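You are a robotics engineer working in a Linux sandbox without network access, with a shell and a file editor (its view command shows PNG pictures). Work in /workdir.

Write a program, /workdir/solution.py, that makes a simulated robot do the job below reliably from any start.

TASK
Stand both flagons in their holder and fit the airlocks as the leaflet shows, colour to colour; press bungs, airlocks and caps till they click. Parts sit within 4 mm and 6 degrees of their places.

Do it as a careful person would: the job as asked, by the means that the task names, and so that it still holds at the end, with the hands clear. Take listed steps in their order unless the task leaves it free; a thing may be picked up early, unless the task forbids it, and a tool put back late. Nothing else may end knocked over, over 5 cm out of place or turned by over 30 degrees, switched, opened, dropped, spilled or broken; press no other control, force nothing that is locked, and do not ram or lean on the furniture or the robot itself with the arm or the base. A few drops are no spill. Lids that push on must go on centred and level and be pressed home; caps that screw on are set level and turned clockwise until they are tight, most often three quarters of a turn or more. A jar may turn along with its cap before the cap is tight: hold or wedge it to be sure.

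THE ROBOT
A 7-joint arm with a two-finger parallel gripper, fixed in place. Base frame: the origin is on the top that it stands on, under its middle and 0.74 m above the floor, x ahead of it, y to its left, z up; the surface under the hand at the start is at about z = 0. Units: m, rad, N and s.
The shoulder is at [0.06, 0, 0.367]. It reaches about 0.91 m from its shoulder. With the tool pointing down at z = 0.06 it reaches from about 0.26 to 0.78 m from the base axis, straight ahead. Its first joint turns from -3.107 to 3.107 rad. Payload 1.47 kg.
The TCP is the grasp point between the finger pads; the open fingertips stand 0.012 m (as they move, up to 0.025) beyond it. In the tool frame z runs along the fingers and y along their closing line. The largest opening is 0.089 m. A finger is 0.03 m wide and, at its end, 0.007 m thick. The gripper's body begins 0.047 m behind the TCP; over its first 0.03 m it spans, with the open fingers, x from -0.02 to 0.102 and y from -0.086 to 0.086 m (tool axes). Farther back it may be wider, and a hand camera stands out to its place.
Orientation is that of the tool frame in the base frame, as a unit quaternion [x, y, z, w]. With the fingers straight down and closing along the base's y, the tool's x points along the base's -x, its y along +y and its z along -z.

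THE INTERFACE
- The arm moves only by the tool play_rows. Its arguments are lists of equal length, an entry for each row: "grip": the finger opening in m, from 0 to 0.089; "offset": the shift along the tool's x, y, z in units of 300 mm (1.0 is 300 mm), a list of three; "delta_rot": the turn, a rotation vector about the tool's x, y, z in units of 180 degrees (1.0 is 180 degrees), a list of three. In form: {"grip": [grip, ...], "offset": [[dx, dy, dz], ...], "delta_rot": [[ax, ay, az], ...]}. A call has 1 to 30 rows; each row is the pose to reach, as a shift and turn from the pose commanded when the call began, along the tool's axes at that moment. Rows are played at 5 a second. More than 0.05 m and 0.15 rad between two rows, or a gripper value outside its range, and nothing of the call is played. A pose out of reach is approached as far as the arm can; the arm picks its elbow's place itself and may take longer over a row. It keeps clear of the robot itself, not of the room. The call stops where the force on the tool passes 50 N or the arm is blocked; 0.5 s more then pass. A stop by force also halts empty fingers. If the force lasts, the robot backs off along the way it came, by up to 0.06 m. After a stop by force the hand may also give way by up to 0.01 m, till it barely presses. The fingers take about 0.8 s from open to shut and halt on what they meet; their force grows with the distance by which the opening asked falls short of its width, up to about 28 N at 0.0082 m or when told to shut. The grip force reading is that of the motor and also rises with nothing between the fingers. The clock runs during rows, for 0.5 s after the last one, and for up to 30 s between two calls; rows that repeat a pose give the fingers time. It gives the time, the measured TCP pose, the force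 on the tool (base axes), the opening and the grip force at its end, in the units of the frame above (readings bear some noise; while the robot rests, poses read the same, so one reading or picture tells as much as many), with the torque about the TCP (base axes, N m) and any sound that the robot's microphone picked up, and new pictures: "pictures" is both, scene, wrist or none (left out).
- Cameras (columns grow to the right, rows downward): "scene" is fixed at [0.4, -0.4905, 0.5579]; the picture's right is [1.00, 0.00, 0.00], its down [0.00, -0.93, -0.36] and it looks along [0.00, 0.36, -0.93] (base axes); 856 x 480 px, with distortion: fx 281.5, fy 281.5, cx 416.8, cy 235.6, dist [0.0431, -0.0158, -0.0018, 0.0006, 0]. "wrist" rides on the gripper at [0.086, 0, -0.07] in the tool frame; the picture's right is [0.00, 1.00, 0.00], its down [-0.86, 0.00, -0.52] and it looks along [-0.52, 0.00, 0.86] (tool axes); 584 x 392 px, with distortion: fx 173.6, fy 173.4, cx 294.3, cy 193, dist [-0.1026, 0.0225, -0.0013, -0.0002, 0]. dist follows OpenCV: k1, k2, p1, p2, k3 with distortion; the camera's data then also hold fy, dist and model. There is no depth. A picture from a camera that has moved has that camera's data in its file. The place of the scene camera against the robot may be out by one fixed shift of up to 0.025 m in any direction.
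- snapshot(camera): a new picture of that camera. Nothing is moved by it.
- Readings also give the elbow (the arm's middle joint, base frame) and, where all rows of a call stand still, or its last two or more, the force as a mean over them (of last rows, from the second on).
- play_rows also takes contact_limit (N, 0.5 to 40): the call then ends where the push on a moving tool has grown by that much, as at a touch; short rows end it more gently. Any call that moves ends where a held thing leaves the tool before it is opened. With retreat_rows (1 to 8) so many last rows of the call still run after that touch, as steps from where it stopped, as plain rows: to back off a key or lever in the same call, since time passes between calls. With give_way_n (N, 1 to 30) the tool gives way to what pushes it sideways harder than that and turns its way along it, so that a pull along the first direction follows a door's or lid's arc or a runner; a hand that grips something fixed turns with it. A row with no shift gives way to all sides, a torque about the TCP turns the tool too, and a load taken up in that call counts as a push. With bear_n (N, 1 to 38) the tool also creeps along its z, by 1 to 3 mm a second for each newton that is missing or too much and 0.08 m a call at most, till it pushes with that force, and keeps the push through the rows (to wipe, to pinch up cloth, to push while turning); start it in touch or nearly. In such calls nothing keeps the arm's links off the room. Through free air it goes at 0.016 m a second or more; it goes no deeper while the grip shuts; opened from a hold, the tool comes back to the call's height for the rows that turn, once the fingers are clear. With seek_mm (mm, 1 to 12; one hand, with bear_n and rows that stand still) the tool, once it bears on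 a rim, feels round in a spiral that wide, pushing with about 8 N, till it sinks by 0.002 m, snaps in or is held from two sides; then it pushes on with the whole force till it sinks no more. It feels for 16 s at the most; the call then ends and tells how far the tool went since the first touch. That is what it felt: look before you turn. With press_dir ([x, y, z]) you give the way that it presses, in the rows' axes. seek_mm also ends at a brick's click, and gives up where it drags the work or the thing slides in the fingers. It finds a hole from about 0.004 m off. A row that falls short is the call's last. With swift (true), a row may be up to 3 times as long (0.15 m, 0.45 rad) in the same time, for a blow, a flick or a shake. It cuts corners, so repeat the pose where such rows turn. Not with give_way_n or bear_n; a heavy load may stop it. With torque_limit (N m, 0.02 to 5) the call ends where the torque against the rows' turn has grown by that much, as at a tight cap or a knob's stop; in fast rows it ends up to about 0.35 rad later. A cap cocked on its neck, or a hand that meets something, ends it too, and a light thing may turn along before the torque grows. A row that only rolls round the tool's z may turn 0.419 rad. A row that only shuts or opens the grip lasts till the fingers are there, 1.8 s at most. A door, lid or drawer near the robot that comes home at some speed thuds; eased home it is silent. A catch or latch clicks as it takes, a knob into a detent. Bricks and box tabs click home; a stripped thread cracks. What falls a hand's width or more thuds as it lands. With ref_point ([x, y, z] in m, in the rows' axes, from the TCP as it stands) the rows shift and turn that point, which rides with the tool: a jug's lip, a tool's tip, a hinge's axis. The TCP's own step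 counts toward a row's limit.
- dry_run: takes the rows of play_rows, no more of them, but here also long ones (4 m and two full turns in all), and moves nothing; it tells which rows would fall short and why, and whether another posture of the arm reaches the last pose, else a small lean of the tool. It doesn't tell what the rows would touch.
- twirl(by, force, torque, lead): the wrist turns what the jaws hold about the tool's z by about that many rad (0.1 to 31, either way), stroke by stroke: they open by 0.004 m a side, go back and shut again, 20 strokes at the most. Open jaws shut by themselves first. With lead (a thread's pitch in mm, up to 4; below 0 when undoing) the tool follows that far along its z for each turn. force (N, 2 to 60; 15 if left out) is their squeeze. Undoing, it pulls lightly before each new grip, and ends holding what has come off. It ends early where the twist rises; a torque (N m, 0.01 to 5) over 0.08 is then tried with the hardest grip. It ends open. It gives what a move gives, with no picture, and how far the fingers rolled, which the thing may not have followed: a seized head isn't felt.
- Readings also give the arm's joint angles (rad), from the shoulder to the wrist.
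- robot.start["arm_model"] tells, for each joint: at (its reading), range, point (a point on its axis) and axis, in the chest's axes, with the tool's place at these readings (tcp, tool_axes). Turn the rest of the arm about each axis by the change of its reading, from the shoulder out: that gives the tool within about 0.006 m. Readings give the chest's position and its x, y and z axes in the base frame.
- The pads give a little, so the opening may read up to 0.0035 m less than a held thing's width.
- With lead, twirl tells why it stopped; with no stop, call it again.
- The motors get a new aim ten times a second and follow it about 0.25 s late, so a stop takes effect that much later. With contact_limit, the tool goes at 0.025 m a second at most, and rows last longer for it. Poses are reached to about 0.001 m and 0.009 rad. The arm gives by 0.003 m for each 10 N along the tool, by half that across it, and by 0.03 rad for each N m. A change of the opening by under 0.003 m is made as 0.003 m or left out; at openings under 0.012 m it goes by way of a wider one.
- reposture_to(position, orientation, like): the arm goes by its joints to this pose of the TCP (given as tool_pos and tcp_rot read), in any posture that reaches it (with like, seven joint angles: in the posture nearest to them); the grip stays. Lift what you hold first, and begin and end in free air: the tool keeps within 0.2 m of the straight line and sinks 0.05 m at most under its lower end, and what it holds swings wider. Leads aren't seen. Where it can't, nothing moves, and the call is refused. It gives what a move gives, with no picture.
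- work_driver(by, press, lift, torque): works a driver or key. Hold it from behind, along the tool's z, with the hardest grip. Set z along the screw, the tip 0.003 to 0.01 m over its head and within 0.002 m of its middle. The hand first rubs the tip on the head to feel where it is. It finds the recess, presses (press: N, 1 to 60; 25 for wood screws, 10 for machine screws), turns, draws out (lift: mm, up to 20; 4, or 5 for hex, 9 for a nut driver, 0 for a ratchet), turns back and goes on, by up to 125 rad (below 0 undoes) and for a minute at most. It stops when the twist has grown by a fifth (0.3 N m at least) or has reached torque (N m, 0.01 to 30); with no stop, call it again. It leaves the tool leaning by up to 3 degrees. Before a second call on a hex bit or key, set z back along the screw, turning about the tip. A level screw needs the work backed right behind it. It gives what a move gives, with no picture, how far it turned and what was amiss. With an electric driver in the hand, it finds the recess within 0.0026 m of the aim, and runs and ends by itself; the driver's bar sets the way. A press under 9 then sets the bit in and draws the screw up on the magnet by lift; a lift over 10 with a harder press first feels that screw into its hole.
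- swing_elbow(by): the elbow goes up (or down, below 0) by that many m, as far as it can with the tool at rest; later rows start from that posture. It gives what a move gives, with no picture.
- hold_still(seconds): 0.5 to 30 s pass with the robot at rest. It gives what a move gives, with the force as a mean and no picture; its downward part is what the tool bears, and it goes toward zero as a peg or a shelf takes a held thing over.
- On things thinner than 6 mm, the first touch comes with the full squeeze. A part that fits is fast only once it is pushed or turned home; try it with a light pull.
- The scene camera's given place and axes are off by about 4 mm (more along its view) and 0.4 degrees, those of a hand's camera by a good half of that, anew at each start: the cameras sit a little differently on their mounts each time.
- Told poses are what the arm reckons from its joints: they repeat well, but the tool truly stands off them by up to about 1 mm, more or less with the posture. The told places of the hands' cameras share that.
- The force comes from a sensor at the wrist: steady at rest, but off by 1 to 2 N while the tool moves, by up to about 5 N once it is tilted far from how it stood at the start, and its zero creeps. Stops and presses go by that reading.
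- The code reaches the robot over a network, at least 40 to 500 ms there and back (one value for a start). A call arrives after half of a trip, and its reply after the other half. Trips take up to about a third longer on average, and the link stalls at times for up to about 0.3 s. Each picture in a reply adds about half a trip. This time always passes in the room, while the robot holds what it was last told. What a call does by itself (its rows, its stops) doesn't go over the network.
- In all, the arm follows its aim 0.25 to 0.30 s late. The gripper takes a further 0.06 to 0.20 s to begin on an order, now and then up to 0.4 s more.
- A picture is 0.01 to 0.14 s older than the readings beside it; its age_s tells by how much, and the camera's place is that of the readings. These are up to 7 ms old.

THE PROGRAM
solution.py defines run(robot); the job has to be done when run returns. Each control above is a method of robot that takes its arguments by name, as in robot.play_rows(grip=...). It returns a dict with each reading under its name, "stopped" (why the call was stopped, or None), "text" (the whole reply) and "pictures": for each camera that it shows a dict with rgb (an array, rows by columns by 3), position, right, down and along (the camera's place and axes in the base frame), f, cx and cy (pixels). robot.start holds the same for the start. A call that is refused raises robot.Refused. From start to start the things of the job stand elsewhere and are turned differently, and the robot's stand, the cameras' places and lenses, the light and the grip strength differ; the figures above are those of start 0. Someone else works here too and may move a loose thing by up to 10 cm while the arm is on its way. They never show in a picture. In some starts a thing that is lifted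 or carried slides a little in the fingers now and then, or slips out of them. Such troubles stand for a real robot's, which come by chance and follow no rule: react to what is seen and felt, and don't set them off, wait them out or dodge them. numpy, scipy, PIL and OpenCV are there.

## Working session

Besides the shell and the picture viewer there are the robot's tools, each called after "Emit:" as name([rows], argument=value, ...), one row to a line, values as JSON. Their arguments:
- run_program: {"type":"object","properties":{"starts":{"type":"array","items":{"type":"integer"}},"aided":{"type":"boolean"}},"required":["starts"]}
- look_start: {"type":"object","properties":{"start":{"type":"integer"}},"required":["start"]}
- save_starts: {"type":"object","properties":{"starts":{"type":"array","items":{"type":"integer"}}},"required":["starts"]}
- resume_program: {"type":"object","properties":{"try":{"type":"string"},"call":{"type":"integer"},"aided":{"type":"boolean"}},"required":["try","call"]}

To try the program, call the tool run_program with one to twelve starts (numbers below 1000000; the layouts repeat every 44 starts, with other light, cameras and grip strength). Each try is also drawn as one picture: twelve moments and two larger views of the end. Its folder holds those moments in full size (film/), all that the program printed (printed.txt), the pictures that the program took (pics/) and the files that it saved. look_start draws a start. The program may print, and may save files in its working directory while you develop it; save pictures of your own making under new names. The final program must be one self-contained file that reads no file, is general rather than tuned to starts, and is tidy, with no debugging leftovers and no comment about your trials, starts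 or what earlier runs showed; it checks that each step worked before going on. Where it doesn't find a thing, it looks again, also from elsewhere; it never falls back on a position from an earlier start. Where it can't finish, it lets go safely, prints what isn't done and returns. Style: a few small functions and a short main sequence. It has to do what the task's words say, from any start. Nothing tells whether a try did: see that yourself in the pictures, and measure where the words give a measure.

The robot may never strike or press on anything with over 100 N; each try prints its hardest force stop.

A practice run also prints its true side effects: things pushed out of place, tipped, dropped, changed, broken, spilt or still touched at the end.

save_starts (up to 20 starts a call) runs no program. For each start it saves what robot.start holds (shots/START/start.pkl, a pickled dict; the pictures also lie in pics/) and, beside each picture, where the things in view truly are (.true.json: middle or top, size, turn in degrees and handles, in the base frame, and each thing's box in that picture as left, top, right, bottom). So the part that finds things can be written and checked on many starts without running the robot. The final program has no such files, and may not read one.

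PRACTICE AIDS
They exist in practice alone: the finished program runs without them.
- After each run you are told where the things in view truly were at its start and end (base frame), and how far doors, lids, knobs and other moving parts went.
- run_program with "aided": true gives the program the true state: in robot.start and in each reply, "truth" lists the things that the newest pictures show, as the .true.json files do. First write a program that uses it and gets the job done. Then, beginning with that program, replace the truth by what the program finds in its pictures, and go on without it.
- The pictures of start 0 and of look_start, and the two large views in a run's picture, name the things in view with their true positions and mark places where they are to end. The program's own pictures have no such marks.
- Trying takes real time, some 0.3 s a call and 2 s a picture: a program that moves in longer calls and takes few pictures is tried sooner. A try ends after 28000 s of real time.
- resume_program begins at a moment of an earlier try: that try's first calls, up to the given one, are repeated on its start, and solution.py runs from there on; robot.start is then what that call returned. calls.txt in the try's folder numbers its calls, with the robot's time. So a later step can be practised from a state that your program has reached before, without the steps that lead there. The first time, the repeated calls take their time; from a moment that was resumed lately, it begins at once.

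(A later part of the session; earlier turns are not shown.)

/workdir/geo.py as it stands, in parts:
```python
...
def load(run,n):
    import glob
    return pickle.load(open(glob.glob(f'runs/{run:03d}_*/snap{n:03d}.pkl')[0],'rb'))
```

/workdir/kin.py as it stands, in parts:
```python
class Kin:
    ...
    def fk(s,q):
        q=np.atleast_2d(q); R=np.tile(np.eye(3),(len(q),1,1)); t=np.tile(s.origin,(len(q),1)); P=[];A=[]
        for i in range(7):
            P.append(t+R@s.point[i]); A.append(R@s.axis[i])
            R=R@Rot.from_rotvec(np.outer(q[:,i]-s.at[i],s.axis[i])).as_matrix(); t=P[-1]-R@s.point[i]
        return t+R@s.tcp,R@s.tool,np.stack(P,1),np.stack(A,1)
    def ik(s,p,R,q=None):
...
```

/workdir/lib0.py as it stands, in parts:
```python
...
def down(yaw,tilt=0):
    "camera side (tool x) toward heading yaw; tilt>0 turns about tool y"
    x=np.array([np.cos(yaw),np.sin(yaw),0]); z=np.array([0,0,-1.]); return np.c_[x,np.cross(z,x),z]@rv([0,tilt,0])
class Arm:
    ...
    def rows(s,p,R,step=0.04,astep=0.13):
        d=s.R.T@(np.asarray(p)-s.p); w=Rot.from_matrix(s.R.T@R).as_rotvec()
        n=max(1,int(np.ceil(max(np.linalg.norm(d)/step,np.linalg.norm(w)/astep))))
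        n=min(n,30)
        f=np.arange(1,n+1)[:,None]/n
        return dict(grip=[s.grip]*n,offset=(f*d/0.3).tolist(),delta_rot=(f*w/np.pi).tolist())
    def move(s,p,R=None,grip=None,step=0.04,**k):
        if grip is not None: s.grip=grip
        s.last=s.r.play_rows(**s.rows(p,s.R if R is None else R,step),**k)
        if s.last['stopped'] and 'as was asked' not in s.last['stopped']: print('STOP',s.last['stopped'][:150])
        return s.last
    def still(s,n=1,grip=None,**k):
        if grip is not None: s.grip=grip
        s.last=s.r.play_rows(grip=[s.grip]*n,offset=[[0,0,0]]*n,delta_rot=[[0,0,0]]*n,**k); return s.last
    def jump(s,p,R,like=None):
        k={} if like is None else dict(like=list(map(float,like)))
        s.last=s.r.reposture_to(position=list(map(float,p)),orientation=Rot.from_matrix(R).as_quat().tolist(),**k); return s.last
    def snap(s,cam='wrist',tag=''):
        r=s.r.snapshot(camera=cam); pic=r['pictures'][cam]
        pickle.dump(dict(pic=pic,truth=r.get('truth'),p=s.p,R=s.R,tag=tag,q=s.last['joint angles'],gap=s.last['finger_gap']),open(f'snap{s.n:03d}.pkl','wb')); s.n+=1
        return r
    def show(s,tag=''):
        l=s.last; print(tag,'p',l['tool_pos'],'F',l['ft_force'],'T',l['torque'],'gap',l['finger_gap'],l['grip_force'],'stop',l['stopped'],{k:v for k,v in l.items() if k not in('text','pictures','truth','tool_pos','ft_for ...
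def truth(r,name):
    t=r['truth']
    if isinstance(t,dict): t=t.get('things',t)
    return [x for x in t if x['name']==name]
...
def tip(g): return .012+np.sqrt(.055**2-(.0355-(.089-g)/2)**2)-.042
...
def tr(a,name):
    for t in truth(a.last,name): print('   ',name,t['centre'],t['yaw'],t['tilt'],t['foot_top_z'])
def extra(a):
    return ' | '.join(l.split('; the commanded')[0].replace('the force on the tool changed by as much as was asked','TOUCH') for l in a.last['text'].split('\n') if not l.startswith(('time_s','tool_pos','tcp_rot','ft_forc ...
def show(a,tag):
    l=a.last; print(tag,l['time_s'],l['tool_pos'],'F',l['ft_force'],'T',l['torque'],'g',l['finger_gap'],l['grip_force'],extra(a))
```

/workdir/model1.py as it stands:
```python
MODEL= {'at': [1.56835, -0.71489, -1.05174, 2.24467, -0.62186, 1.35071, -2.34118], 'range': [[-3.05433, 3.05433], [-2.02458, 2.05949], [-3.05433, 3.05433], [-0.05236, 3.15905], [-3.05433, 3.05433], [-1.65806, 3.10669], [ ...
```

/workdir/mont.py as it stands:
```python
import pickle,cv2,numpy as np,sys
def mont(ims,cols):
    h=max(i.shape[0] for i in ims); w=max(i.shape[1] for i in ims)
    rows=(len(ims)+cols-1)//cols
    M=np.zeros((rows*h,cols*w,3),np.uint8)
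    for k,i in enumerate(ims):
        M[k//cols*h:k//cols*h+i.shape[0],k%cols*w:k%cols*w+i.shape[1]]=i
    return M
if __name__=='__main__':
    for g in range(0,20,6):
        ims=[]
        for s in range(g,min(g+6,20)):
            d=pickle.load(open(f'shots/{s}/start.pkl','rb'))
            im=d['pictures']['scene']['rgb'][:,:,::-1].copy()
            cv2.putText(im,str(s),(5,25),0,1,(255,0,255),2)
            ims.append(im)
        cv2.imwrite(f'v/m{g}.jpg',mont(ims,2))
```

```bash
cd /workdir; sed -i "s/'joint','elbow','chest')/'joint','elbow','chest','stops so')/" lib0.py; cat > snaps.py <<'E'
import sys,glob,pickle,cv2
from mont import mont
run=sorted(glob.glob('runs/*'))[-1] if sys.argv[1]=='l' else glob.glob(f'runs/{int(sys.argv[1]):03d}_*')[0]
fs=sorted(glob.glob(run+'/snap*.pkl')); sel=[int(x) for x in sys.argv[2:]] or range(len(fs))
ims=[cv2.resize(pickle.load(open(fs[i],'rb'))['pic']['rgb'][90:335,145:445,::-1],None,fx=1.5,fy=1.5,interpolation=cv2.INTER_CUBIC) for i in sel]
cv2.imwrite('v/a.jpg',mont(ims,4))
E
python3 snaps.py l; cat $(ls -d runs/* | tail -1)/printed.txt | cut -c1-200; tail -1 $(ls -d runs/* | tail -1)/calls.txt
```

```text
   home [-0.03  0.01  0.    2.15 -0.77  1.37  2.2 ] 0.0 [-0.126, 0.002, 0.093, 2.155, -0.768, 1.365, 2.196] 93.1
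Traceback (most recent call last):
  File "solution.py", line 102, in run
    home(a,p+[0,0,.08],R); show(a,'over'); look(a,name)
    ~~~~^^^^^^^^^^^^^^^^^
  File "solution.py", line 89, in home
    a.jump(p,R,q[0]); print('   home',np.round(q[0],2),round(e[0],4),a.last['joint angles'],a.last['time_s'])
    ~~~~~~^^^^^^^^^^
  File "solution.py", line 34, in jump
    s.last=s.r.reposture_to(position=list(map(float,p)),orientation=Rot.from_matrix(R).as_quat().tolist(),**k); return s.last
           ~~~~~~~~~~~~~~~~^^^^^^^^^^^^^^^^^^^^^^^^^^^^^^^^^^^^^^^^^^^^^^^^^^^^^^^^^^^^^^^^^^^^^^^^^^^^^^^^^^^
Refused: it found no way there; nothing moved
68 93.1 s reposture_toTraceback (most recent call last):
  File "/workdir/snaps.py", line 6, in <module>
    cv2.imwrite('v/a.jpg',mont(ims,4))
                          ~~~~^^^^^^^
  File "/workdir/mont.py", line 3, in mont
    h=max(i.shape[0] for i in ims); w=max(i.shape[1] for i in ims)
ValueError: max() iterable argument is empty
```

View /workdir/v/a.jpg

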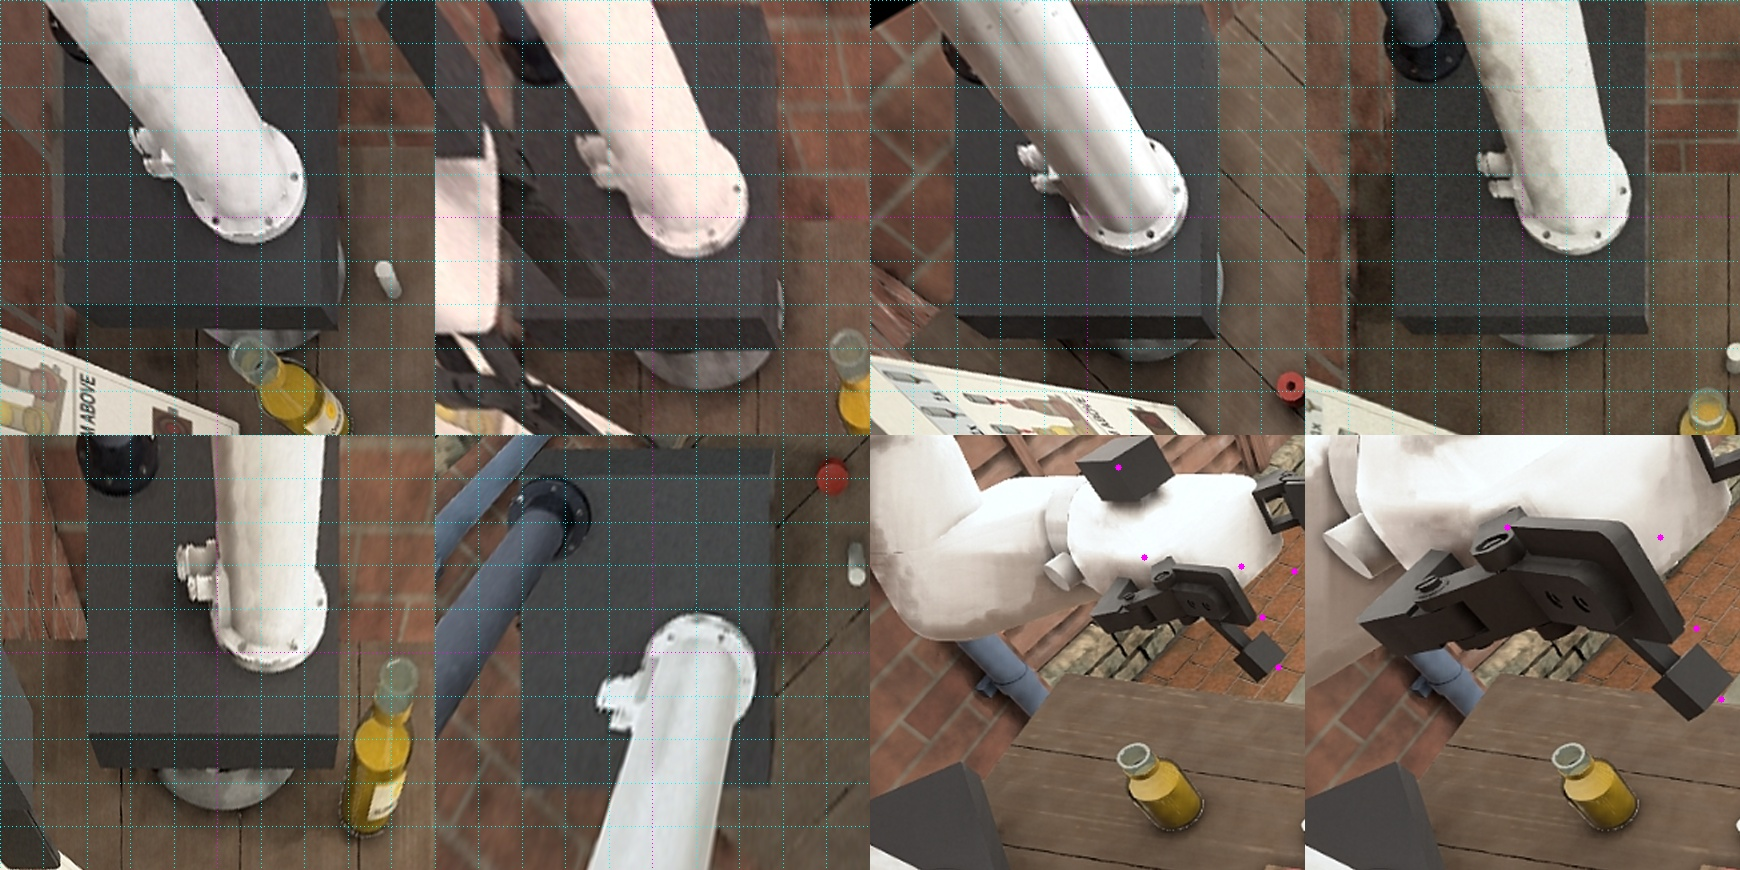

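```bash
cd /workdir; cat > exp.py <<'E'
def run(robot):
    a=Arm(robot); robot.start['arm_model']=MODEL; a.grip=0.; K=Kin(robot.start)
    f=np.array([.3935,-.1693,.16])
    h=np.radians(-110); z=np.array([np.cos(h),np.sin(h),0]); x=np.array([0,0,-1.]); R=np.c_[x,np.cross(z,x),z]
    p=f+[0,0,.129]-.01*z
    q,e=K.ik(p,R); print(q.round(2),e)
    q0=np.array(a.last['joint angles']); Q=q0+np.linspace(0,1,6)[:,None]*(q[0]-q0); print(K.fk(Q)[0].round(3))
    print(robot.dry_run(**a.rows(p,R))['text'])
    for t in (.25,.5,.75,1):
        qq=q0+t*(q[0]-q0); p1,R1,_,_=K.fk(qq)
        try: a.jump(p1[0],R1[0],qq); print(qq.round(2),a.last['joint angles'],a.last['time_s'],extra(a))
        except robot.Refused as e: print(t,e)
E
cat lib0.py kin.py model1.py exp.py > solution.py
```

```text
(no output)
```

Emit:
resume_program(try="runs/010_start1", call=67, aided=false)

```text
start 1: the program ran to its end; ended at 93 s after 5 calls; force stops 0; side effects: brew root lock is still touched; picture: runs/012_start1/film.png
truly, at the start (base frame, m): flower brew flagon middle [0.326, 0.065, 0.068], turned -130.0 degrees; airlock bell middle [0.65, -0.234, 0.016], turned -179.0 degrees; root brew flagon middle [0.563, -0.448, 0.068], turned 35.0 degrees; airlock bell middle [0.467, -0.086, 0.016], turned 64.0 degrees; yellow bung middle [0.62, -0.165, 0.014], turned -82.0 degrees; yellow airlock middle [0.515, -0.363, 0.017], turned -179.0 degrees; yellow airlock cap middle [0.508, -0.157, 0.006], turned 74.0 degrees; red bung middle [0.543, -0.044, 0.014], turned -126.0 degrees; red airlock middle [0.419, -0.458, 0.017], turned 25.0 degrees; red airlock cap middle [0.262, -0.244, 0.006], turned -139.0 degrees
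truly, at the end (base frame, m): flower brew flagon middle [0.481, -0.258, 0.08], turned -130.0 degrees; airlock bell middle [0.65, -0.234, 0.016], turned -179.0 degrees; root brew flagon middle [0.393, -0.169, 0.08], turned 33.0 degrees; airlock bell middle [0.467, -0.086, 0.016], turned 64.0 degrees; yellow bung middle [0.712, -0.162, 0.014], turned -82.0 degrees; yellow airlock middle [0.515, -0.363, 0.017], turned -179.0 degrees; yellow airlock cap middle [0.508, -0.157, 0.006], turned 74.0 degrees; red bung middle [0.393, -0.169, 0.147], turned -128.0 degrees; red airlock middle [0.394, -0.168, 0.276], turned 69.0 degrees; red airlock cap middle [0.262, -0.244, 0.006], turned -139.0 degrees; airlock block middle [0.349, -0.302, 0.017], turned 135.0 degrees; airlock leaflet middle [0.184, -0.432, 0.133], turned 134.0 degrees
[[ 0.21  0.4   0.    2.23 -1.07  1.84 -0.45]] [2.60571264e-16]
[[ 0.409 -0.464  0.267]
 [ 0.416 -0.357  0.225]
 [ 0.399 -0.279  0.209]
 [ 0.38  -0.23   0.219]
 [ 0.378 -0.197  0.248]
 [ 0.397 -0.16   0.289]]
every row is in reach
[-0.64  0.42 -0.    1.8  -0.27  1.26 -1.13] [-0.653, 0.421, 0.014, 1.791, -0.278, 1.267, -1.126] 89.4 
[-0.35  0.41 -0.    1.94 -0.54  1.45 -0.9 ] [-0.349, 0.408, -0.01, 1.941, -0.534, 1.45, -0.906] 90.7 
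[-0.07  0.4  -0.    2.08 -0.8   1.64 -0.68] [-0.066, 0.407, -0.009, 2.08, -0.805, 1.646, -0.681] 91.8 
[ 0.21  0.4   0.    2.23 -1.07  1.84 -0.45] [0.209, 0.398, 0.0, 2.225, -1.073, 1.836, -0.447] 92.9
```

```bash
cd /workdir
tail -1 runs/012_start1/calls.txt; cat > exp.py <<'E'
def look(a,*names):
    a.last['truth']=a.snap(tag=' '.join(names))['truth']
    for n in names: tr(a,n)
def ctr(a,name): return np.array(truth(a.last,name)[0]['centre'])
def path(a,p,R,n=4):
    K=Kin(a.r.start); q=K.ik(np.array(p,float),R)[0][0]; q0=np.array(a.last['joint angles'])
    zz=max(a.p[2],p[2])
    for t in np.arange(1,n+1)/n:
        qq=q0+t*(q-q0); p1,R1,_,_=K.fk(qq)
        if t<1: p1[0,2]=zz; qq=K.ik(p1,R1,qq)[0][0]
        else: p1=[p]; R1=[R]
        a.jump(p1[0],R1[0],qq)
def run(robot):
    a=Arm(robot); robot.start['arm_model']=MODEL; a.grip=0.
    name='red airlock'
    f=np.array([.3935,-.1693,.16])
    h=np.radians(-110); z=np.array([np.cos(h),np.sin(h),0]); x=np.array([0,0,-1.]); R=np.c_[x,np.cross(z,x),z]
    p=f+[0,0,.049]-.01*z
    look(a,name)
    a.move(p+[0,0,.015],R,step=.02); a.move(p+[0,0,.015],R); show(a,'near'); look(a,name,'red bung')
    c=ctr(a,name); p=p+(ctr(a,'red bung')-c)*[1,1,0]
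    a.move(p+[0,0,.005],R); show(a,'near')
    for lim in (3,3,8,12,16,20,25):
        a.move(p-[0,0,.025],R,contact_limit=lim); show(a,f'push{lim}'); look(a,name)
        if 'snap' in a.last['text']: break
    a.still(1,grip=.06); a.move(a.p+[0,0,.01]-.05*z,R); look(a,name,'red bung')
    a.move(a.p+[0,0,.08],R)
    R=down(0.6); a.still(1,grip=.04)
    c=np.array([.467,-.086,0])
    path(a,c+[0,0,.3],R); a.move(c+[0,0,.1],R); look(a,'airlock bell')
    c=min((np.array(t['centre']) for t in truth(a.last,'airlock bell')),key=lambda x:np.linalg.norm(x-c))*[1,1,0]
    a.move(c+[0,0,.022+tip(.02)],R,step=.02); a.still(1,grip=0.); show(a,'grip')
    a.move(c+[0,0,.3],R); a.move(f*[1,1,0]+[-.02,-.015,.3],R); look(a,'airlock bell',name)
    a.move(f*[1,1,0]+[0,0,.27],R,step=.02); look(a,'airlock bell')
    a.move(f*[1,1,0]+[0,0,.23],R,contact_limit=3); show(a,'bell down'); look(a,'airlock bell')
    a.still(2,grip=.03); show(a,'let go'); a.move(f*[1,1,0]+[0,0,.26],R); look(a,'airlock bell',name)
    a.move(f*[1,1,0]+[-.086*np.cos(.6),-.086*np.sin(.6),.26],R); look(a,'airlock bell')
E
cat lib0.py kin.py model1.py exp.py > solution.py
```

```text
72 92.9 s reposture_to
```

```bash
cd /workdir && ls && cat lib0.py kin.py exp.py
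```

```text
ba1.py
ba2.py
cal1.npy
exp.py
fit.py
geo.py
kin.py
lib0.py
model1.py
mont.py
pics
runs
shots
snaps.py
solution.py
start0
v
import numpy as np, pickle
from scipy.spatial.transform import Rotation as Rot
def unit(v):
    v=np.asarray(v,float); return v/np.linalg.norm(v)
def frame(z,y):
    z=unit(z); y=np.asarray(y,float); y=unit(y-z*(y@z)); return np.c_[np.cross(y,z),y,z]
def rv(v): return Rot.from_rotvec(v).as_matrix()
def down(yaw,tilt=0):
    "camera side (tool x) toward heading yaw; tilt>0 turns about tool y"
    x=np.array([np.cos(yaw),np.sin(yaw),0]); z=np.array([0,0,-1.]); return np.c_[x,np.cross(z,x),z]@rv([0,tilt,0])
class Arm:
    def __init__(s,robot):
        s.r=robot; s.last=robot.start; s.grip=min(0.089,robot.start['finger_gap']); s.n=0; s.log=[]
    @property
    def p(s): return np.array(s.last['tool_pos'])
    @property
    def R(s): return Rot.from_quat(s.last['tcp_rot']).as_matrix()
    def rows(s,p,R,step=0.04,astep=0.13):
        d=s.R.T@(np.asarray(p)-s.p); w=Rot.from_matrix(s.R.T@R).as_rotvec()
        n=max(1,int(np.ceil(max(np.linalg.norm(d)/step,np.linalg.norm(w)/astep))))
        n=min(n,30)
        f=np.arange(1,n+1)[:,None]/n
        return dict(grip=[s.grip]*n,offset=(f*d/0.3).tolist(),delta_rot=(f*w/np.pi).tolist())
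    def move(s,p,R=None,grip=None,step=0.04,**k):
        if grip is not None: s.grip=grip
        s.last=s.r.play_rows(**s.rows(p,s.R if R is None else R,step),**k)
        if s.last['stopped'] and 'as was asked' not in s.last['stopped']: print('STOP',s.last['stopped'][:150])
        return s.last
    def still(s,n=1,grip=None,**k):
        if grip is not None: s.grip=grip
        s.last=s.r.play_rows(grip=[s.grip]*n,offset=[[0,0,0]]*n,delta_rot=[[0,0,0]]*n,**k); return s.last
    def jump(s,p,R,like=None):
        k={} if like is None else dict(like=list(map(float,like)))
        s.last=s.r.reposture_to(position=list(map(float,p)),orientation=Rot.from_matrix(R).as_quat().tolist(),**k); return s.last
    def snap(s,cam='wrist',tag=''):
        r=s.r.snapshot(camera=cam); pic=r['pictures'][cam]
        pickle.dump(dict(pic=pic,truth=r.get('truth'),p=s.p,R=s.R,tag=tag,q=s.last['joint angles'],gap=s.last['finger_gap']),open(f'snap{s.n:03d}.pkl','wb')); s.n+=1
        return r
    def show(s,tag=''):
        l=s.last; print(tag,'p',l['tool_pos'],'F',l['ft_force'],'T',l['torque'],'gap',l['finger_gap'],l['grip_force'],'stop',l['stopped'],{k:v for k,v in l.items() if k not in('text','pictures','truth','tool_pos','ft_force','torque','finger_gap','grip_force','stopped','tcp_rot','joint angles','elbow','chest position','chest axes','arm_model','time_s')})
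def truth(r,name):
    t=r['truth']
    if isinstance(t,dict): t=t.get('things',t)
    return [x for x in t if x['name']==name]
CAM=np.array([0.086,0,-0.07]); LOOK=unit([-0.5184,0,0.8552])
def aim(target,az,el,dist):
    "tool pose that puts the camera at dist from target; az heading of tool x; el = angle of the view ray from vertical"
    R=down(az,np.radians(31.2-el)); c=np.asarray(target)-dist*(R@LOOK)
    return c-R@CAM,R
def tip(g): return .012+np.sqrt(.055**2-(.0355-(.089-g)/2)**2)-.042
def home(a,p,R):
    az=np.arctan2(p[1],p[0]-.06); h=np.arctan2(R[1,0],R[0,0])
    j7=(az-h+np.pi)%(2*np.pi)-np.pi
    return a.jump(p,R,[az,0,0,1.8,0,1.3,j7])
def tr(a,name):
    for t in truth(a.last,name): print('   ',name,t['centre'],t['yaw'],t['tilt'],t['foot_top_z'])
def extra(a):
    return ' | '.join(l.split('; the commanded')[0].replace('the force on the tool changed by as much as was asked','TOUCH') for l in a.last['text'].split('\n') if not l.startswith(('time_s','tool_pos','tcp_rot','ft_force','torque','finger_gap','grip_force','joint','elbow','chest','stops so')))
def show(a,tag):
    l=a.last; print(tag,l['time_s'],l['tool_pos'],'F',l['ft_force'],'T',l['torque'],'g',l['finger_gap'],l['grip_force'],extra(a))
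class Kin:
    def __init__(s,start):
        m=start['arm_model']; s.at=np.array(m['at']); s.lo,s.hi=np.array(m['range']).T
        s.point=np.array(m['point']); s.axis=np.array(m['axis']); s.tcp=np.array(m['tcp']); s.tool=np.array(m['tool_axes']).T
        s.origin=np.array(start['chest position'])
    def fk(s,q):
        q=np.atleast_2d(q); R=np.tile(np.eye(3),(len(q),1,1)); t=np.tile(s.origin,(len(q),1)); P=[];A=[]
        for i in range(7):
            P.append(t+R@s.point[i]); A.append(R@s.axis[i])
            R=R@Rot.from_rotvec(np.outer(q[:,i]-s.at[i],s.axis[i])).as_matrix(); t=P[-1]-R@s.point[i]
        return t+R@s.tcp,R@s.tool,np.stack(P,1),np.stack(A,1)
    def ik(s,p,R,q=None):
        p=np.atleast_2d(p); R=R.reshape(-1,3,3)
        if q is None:
            w=p-.2*R[:,:,2]; az=np.arctan2(w[:,1],w[:,0]-.06)
            q=np.tile([0,.2,0,1.6,0,1.35,0],(len(p),1)); q[:,0]=az
            M=s.fk(q)[1].transpose(0,2,1)@R; q[:,6]=np.arctan2(M[:,1,0]-M[:,0,1],M[:,0,0]+M[:,1,1])
        q=np.array(q,float).reshape(-1,7)
        for it in range(40):
            p1,R1,P,A=s.fk(q)
            e=np.c_[p-p1,.3*Rot.from_matrix(R@R1.transpose(0,2,1)).as_rotvec()]
            J=np.concatenate([np.cross(A,p1[:,None]-P),.3*A],2); J[:,2]=0
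            d=(J@np.linalg.solve(J.transpose(0,2,1)@J+1e-4*np.eye(6),e[...,None]))[...,0]
            q=q+d*np.minimum(1,.3/(abs(d).max(1,keepdims=True)+1e-9))
            q[:,6]=(q[:,6]+np.pi)%(2*np.pi)-np.pi; q[:,:6]=np.clip(q[:,:6],s.lo[:6],s.hi[:6])
        return q,np.linalg.norm(e,axis=1)
def home(a,p,R):
    q,e=Kin(a.r.start).ik(np.array(p,float),R)
    a.jump(p,R,q[0]); print('   home',np.round(q[0],2),round(e[0],4),a.last['joint angles'],a.last['time_s'])
def look(a,*names):
    a.last['truth']=a.snap(tag=' '.join(names))['truth']
    for n in names: tr(a,n)
def ctr(a,name): return np.array(truth(a.last,name)[0]['centre'])
def path(a,p,R,n=4):
    K=Kin(a.r.start); q=K.ik(np.array(p,float),R)[0][0]; q0=np.array(a.last['joint angles'])
    zz=max(a.p[2],p[2])
    for t in np.arange(1,n+1)/n:
        qq=q0+t*(q-q0); p1,R1,_,_=K.fk(qq)
        if t<1: p1[0,2]=zz; qq=K.ik(p1,R1,qq)[0][0]
        else: p1=[p]; R1=[R]
        a.jump(p1[0],R1[0],qq)
def run(robot):
    a=Arm(robot); robot.start['arm_model']=MODEL; a.grip=0.
    name='red airlock'
    f=np.array([.3935,-.1693,.16])
    h=np.radians(-110); z=np.array([np.cos(h),np.sin(h),0]); x=np.array([0,0,-1.]); R=np.c_[x,np.cross(z,x),z]
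    p=f+[0,0,.049]-.01*z
    look(a,name)
    a.move(p+[0,0,.015],R,step=.02); a.move(p+[0,0,.015],R); show(a,'near'); look(a,name,'red bung')
    c=ctr(a,name); p=p+(ctr(a,'red bung')-c)*[1,1,0]
    a.move(p+[0,0,.005],R); show(a,'near')
    for lim in (3,3,8,12,16,20,25):
        a.move(p-[0,0,.025],R,contact_limit=lim); show(a,f'push{lim}'); look(a,name)
        if 'snap' in a.last['text']: break
    a.still(1,grip=.06); a.move(a.p+[0,0,.01]-.05*z,R); look(a,name,'red bung')
    a.move(a.p+[0,0,.08],R)
    R=down(0.6); a.still(1,grip=.04)
    c=np.array([.467,-.086,0])
    path(a,c+[0,0,.3],R); a.move(c+[0,0,.1],R); look(a,'airlock bell')
    c=min((np.array(t['centre']) for t in truth(a.last,'airlock bell')),key=lambda x:np.linalg.norm(x-c))*[1,1,0]
    a.move(c+[0,0,.022+tip(.02)],R,step=.02); a.still(1,grip=0.); show(a,'grip')
    a.move(c+[0,0,.3],R); a.move(f*[1,1,0]+[-.02,-.015,.3],R); look(a,'airlock bell',name)
    a.move(f*[1,1,0]+[0,0,.27],R,step=.02); look(a,'airlock bell')
    a.move(f*[1,1,0]+[0,0,.23],R,contact_limit=3); show(a,'bell down'); look(a,'airlock bell')
    a.still(2,grip=.03); show(a,'let go'); a.move(f*[1,1,0]+[0,0,.26],R); look(a,'airlock bell',name)
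    a.move(f*[1,1,0]+[-.086*np.cos(.6),-.086*np.sin(.6),.26],R); look(a,'airlock bell')
```

```bash
cd /workdir && cat geo.py fit.py ba1.py snaps.py mont.py; ls runs runs/012_start1; tail -20 runs/012_start1/calls.txt
```

```text
import numpy as np, cv2, pickle
def project(pic,P):
    P=np.asarray(P,float)
    q=(P-pic['position'])@np.c_[pic['right'],pic['down'],pic['along']]
    x,y=q[...,0]/q[...,2],q[...,1]/q[...,2]
    k1,k2,p1,p2,k3=pic['dist']; r=x*x+y*y; g=1+r*(k1+r*(k2+r*k3))
    return np.stack([pic['cx']+pic['f']*(x*g+2*p1*x*y+p2*(r+2*x*x)),pic['cy']+pic['fy']*(y*g+p1*(r+2*y*y)+2*p2*x*y)],-1)
def ray(pic,uv):
    K=np.array([[pic['f'],0,pic['cx']],[0,pic['fy'],pic['cy']],[0,0,1]])
    n=cv2.undistortPointsIter(np.asarray(uv,float).reshape(-1,1,2),K,np.asarray(pic['dist'],float),None,None,(3,50,1e-9)).reshape(-1,2)
    return np.c_[n,np.ones(len(n))]@np.array([pic['right'],pic['down'],pic['along']])
def onz(pic,uv,z):
    d=ray(pic,uv); return pic['position']+d*((z-pic['position'][2])/d[:,2])[:,None]
def planeview(pic,c,ex,ey,half,res):
    g=np.arange(-half,half,res); P=np.asarray(c)+g[None,:,None]*np.asarray(ex)+g[:,None,None]*np.asarray(ey)
    uv=project(pic,P).astype(np.float32)
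    return cv2.remap(pic['rgb'],uv[...,0],uv[...,1],cv2.INTER_CUBIC)
def grid(im,half,res,step=0.01):
    im=im.copy()
    for k in np.arange(-np.floor(half/step),np.floor(half/step)+1):
        i=int(round((k*step+half)/res)); c=(255,0,255) if k==0 else (0,255,255)
        im[i:i+1,::4]=c; im[::4,i:i+1]=c
    return im
def load(run,n):
    import glob
    return pickle.load(open(glob.glob(f'runs/{run:03d}_*/snap{n:03d}.pkl')[0],'rb'))
from geo import *
from scipy.spatial.transform import Rotation as Rot
from scipy.optimize import least_squares
from scipy.ndimage import map_coordinates, gaussian_filter1d
UP=np.array([0,0,1.])
def unit(v):
    v=np.asarray(v,float); return v/np.linalg.norm(v,axis=-1,keepdims=True)
def corrected(pic,x):
    A=np.c_[pic['right'],pic['down'],pic['along']]; B=A@Rot.from_rotvec(x[3:]).as_matrix()
    return dict(pic,position=pic['position']+A@x[:3],right=B[:,0],down=B[:,1],along=B[:,2])
def outline(M,c,a,eye):
    "M: dict(prof=[(r,z)...] outer profile, circ=[(r,z)], bore) in mm -> points, tangents, labels"
    v=eye-c; h=v@a; rho=np.linalg.norm(v-h*a); e1=(v-h*a)/rho; e2=np.cross(a,e1)
    P=[];T=[];L=[]
    for i,(r,z) in enumerate(np.array(M['circ'])*1e-3):
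        t=np.linspace(0,2*np.pi,int(12+r*1500),endpoint=False)
        P.append(np.c_[r*np.cos(t),r*np.sin(t),t*0+z]); T.append(np.c_[-np.sin(t),np.cos(t),t*0]); L+=[i]*len(t)
    pr=np.array(M['prof'])*1e-3
    for i,((r0,z0),(r1,z1)) in enumerate(zip(pr,pr[1:])):
        if z1-z0<0.003 or not M.get('limbs',True): continue
        k=(r1-r0)/(z1-z0); cs=(r0+k*(h-z0))/rho
        if abs(cs)>=1: continue
        z=np.arange(z0+.001,z1,.002); r=r0+k*(z-z0)
        for sn in (np.sqrt(1-cs*cs),-np.sqrt(1-cs*cs)):
            P.append(np.c_[r*cs,r*sn,z]); T.append(np.tile([k*cs,k*sn,1],(len(z),1))); L+=[100+i]*len(z)
    P=np.vstack(P);T=np.vstack(T);L=np.array(L)
    Q=P[:,None]+unit([rho,0,h]-P)[:,None]*np.arange(.001,.1,.001)[:,None]
    rr=np.hypot(Q[...,0],Q[...,1]); z=Q[...,2]
    ins=rr<np.interp(z,pr[:,1],pr[:,0],0,0)-3e-4
    if 'bore' in M:
        b=np.array(M['bore'])*1e-3; ins&=rr>np.interp(z,b[:,1],b[:,0],0,0)+3e-4
    ok=~ins.any(1); B=np.array([e1,e2,a])
    return c+P[ok]@B,T[ok]@B,L[ok]
def edges(pic,P,T,w):
    uv=project(pic,P); t=unit(project(pic,P+1e-4*T)-uv); n=np.c_[-t[:,1],t[:,0]]
    s=np.arange(-w-2,w+2.01,.25); xy=(uv[:,None]+n[:,None]*s[:,None]).astype(np.float32)
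    im=pic['rgb'].astype(np.float32)
    pr=sum(cv2.remap(im,xy[...,0]+np.float32(k*t[:,:1]),xy[...,1]+np.float32(k*t[:,1:]),cv2.INTER_CUBIC) for k in(-.7,0,.7))/3
    g=np.linalg.norm(gaussian_filter1d(pr,2.5,axis=1,order=1),axis=2)*4
    pk=(g>=np.roll(g,1,1))&(g>np.roll(g,-1,1))&(abs(s)<=w)
    sc=g*pk*np.exp(-.5*(s/(.6*w))**2); i=np.clip(sc.argmax(1),1,len(s)-2); k=np.arange(len(P))
    a,b,c=g[k,i-1],g[k,i],g[k,i+1]; d=s[i]+.25*np.clip((a-c)/(2*(a-2*b+c)-1e-9),-.5,.5)
    H,W=im.shape[:2]; ok=(uv>4).all(1)&(uv[:,0]<W-5)&(uv[:,1]<H-5)&(sc.max(1)>0)
    return uv+n*d[:,None],n,ok*b*b/(b*b+12**2),d
def hidden(d,P):
    "hand occlusion"
    uv=project(d['pic'],P)
    return (uv[:,1]>318)|((uv[:,1]>218)&(abs(uv[:,0]-294)>60))|(((P-d['pic']['position'])@d['pic']['along'])<.02)|(unit(P-d['pic']['position'])@d['pic']['along']<.5)
def draw(pic,P,c,half=70,S=400):
    u,v=project(pic,c); k=S/(2*half)
    A=np.array([[k,0,S/2-k*u],[0,k,S/2-k*v]]); im=cv2.warpAffine(pic['rgb'],A,(S,S),flags=cv2.INTER_CUBIC)[:,:,::-1].copy()
    for x,y in project(pic,P): cv2.circle(im,(int((k*(x-u)+S/2)*16),int((k*(y-v)+S/2)*16)),16,(255,255,0),-1,cv2.LINE_AA,4)
    return im
from fit import *
from mont import mont
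np.set_printoptions(precision=4,suppress=True,linewidth=200)
D=[load(6,n) for n in list(range(38))]+[load(5,n) for n in (0,2,6,8,9,10,12)]
def RING(ro,zt): return dict(prof=[(ro,12),(ro,zt)],circ=[(ro,zt)],limbs=False)
x=np.r_[np.zeros(6),.391,-.167,.480,-.255,46,30]
p=D[0]['pic']; 
for w in (4,3,2,2,2):
    obs=[]
    for d in D:
        pic=corrected(d['pic'],x[:6])
        for j in (0,1):
            c=np.r_[x[6+2*j:8+2*j],0]
            P,T,L=outline(RING(*x[10:]),c,UP,pic['position']); 
            rad=unit((P-c)*[1,1,0]); k=~hidden(d,P)&(((pic['position']-P)*rad).sum(1)<0)
            if k.sum()<10: continue
            q,n,wt,dd=edges(pic,P[k],T[k],w); obs.append((d,j,rad[k],q,n,wt))
    def res(x):
        return np.concatenate([wt*((project(corrected(d['pic'],x[:6]),np.r_[x[6+2*j:8+2*j],x[11]*1e-3]+rad*x[10]*1e-3)-q)*n).sum(1) for d,j,rad,q,n,wt in obs])
    r=least_squares(res,x,loss='cauchy',f_scale=w/5,x_scale='jac'); x=r.x; print(x,np.median(abs(r.fun)),len(r.fun))
print(np.sqrt(np.diag(np.linalg.inv(r.jac.T@r.jac)))*.3)
np.save('cal1.npy',x)
ims=[]
for d,j,rad,q,n,wt in obs[:12]:
    c=np.r_[x[6+2*j:8+2*j],x[11]*1e-3]; ims.append(draw(corrected(d['pic'],x[:6]),c+rad*x[10]*1e-3,c,55,360))
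cv2.imwrite('v/a.jpg',mont(ims,4))
import sys,glob,pickle,cv2
from mont import mont
run=sorted(glob.glob('runs/*'))[-1] if sys.argv[1]=='l' else glob.glob(f'runs/{int(sys.argv[1]):03d}_*')[0]
fs=sorted(glob.glob(run+'/snap*.pkl')); sel=[int(x) for x in sys.argv[2:]] or range(len(fs))
ims=[cv2.resize(pickle.load(open(fs[i],'rb'))['pic']['rgb'][90:335,145:445,::-1],None,fx=1.5,fy=1.5,interpolation=cv2.INTER_CUBIC) for i in sel]
cv2.imwrite('v/a.jpg',mont(ims,4))
import pickle,cv2,numpy as np,sys
def mont(ims,cols):
    h=max(i.shape[0] for i in ims); w=max(i.shape[1] for i in ims)
    rows=(len(ims)+cols-1)//cols
    M=np.zeros((rows*h,cols*w,3),np.uint8)
    for k,i in enumerate(ims):
        M[k//cols*h:k//cols*h+i.shape[0],k%cols*w:k%cols*w+i.shape[1]]=i
    return M
if __name__=='__main__':
    for g in range(0,20,6):
        ims=[]
        for s in range(g,min(g+6,20)):
            d=pickle.load(open(f'shots/{s}/start.pkl','rb'))
            im=d['pictures']['scene']['rgb'][:,:,::-1].copy()
            cv2.putText(im,str(s),(5,25),0,1,(255,0,255),2)
            ims.append(im)
        cv2.imwrite(f'v/m{g}.jpg',mont(ims,2))
runs:
002_start1
005_start1
006_start1
007_start1
008_start1
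009_start1
010_start1
011_start1
012_start1

runs/012_start1:
calls.txt
film
film.png
pics
printed.txt
solution.py
53 76.8 s play_rows
54 76.9 s snapshot
55 78.3 s play_rows
56 79.3 s play_rows
57 79.3 s snapshot
58 80.4 s play_rows
59 80.4 s snapshot
60 81.7 s reposture_to
61 82.9 s play_rows
62 83.0 s snapshot
63 84.6 s play_rows
64 86.0 s play_rows
65 86.1 s snapshot
66 88.1 s play_rows
67 88.2 s snapshot
68 88.3 s dry_run
69 89.4 s reposture_to
70 90.7 s reposture_to
71 91.8 s reposture_to
72 92.9 s reposture_to
```

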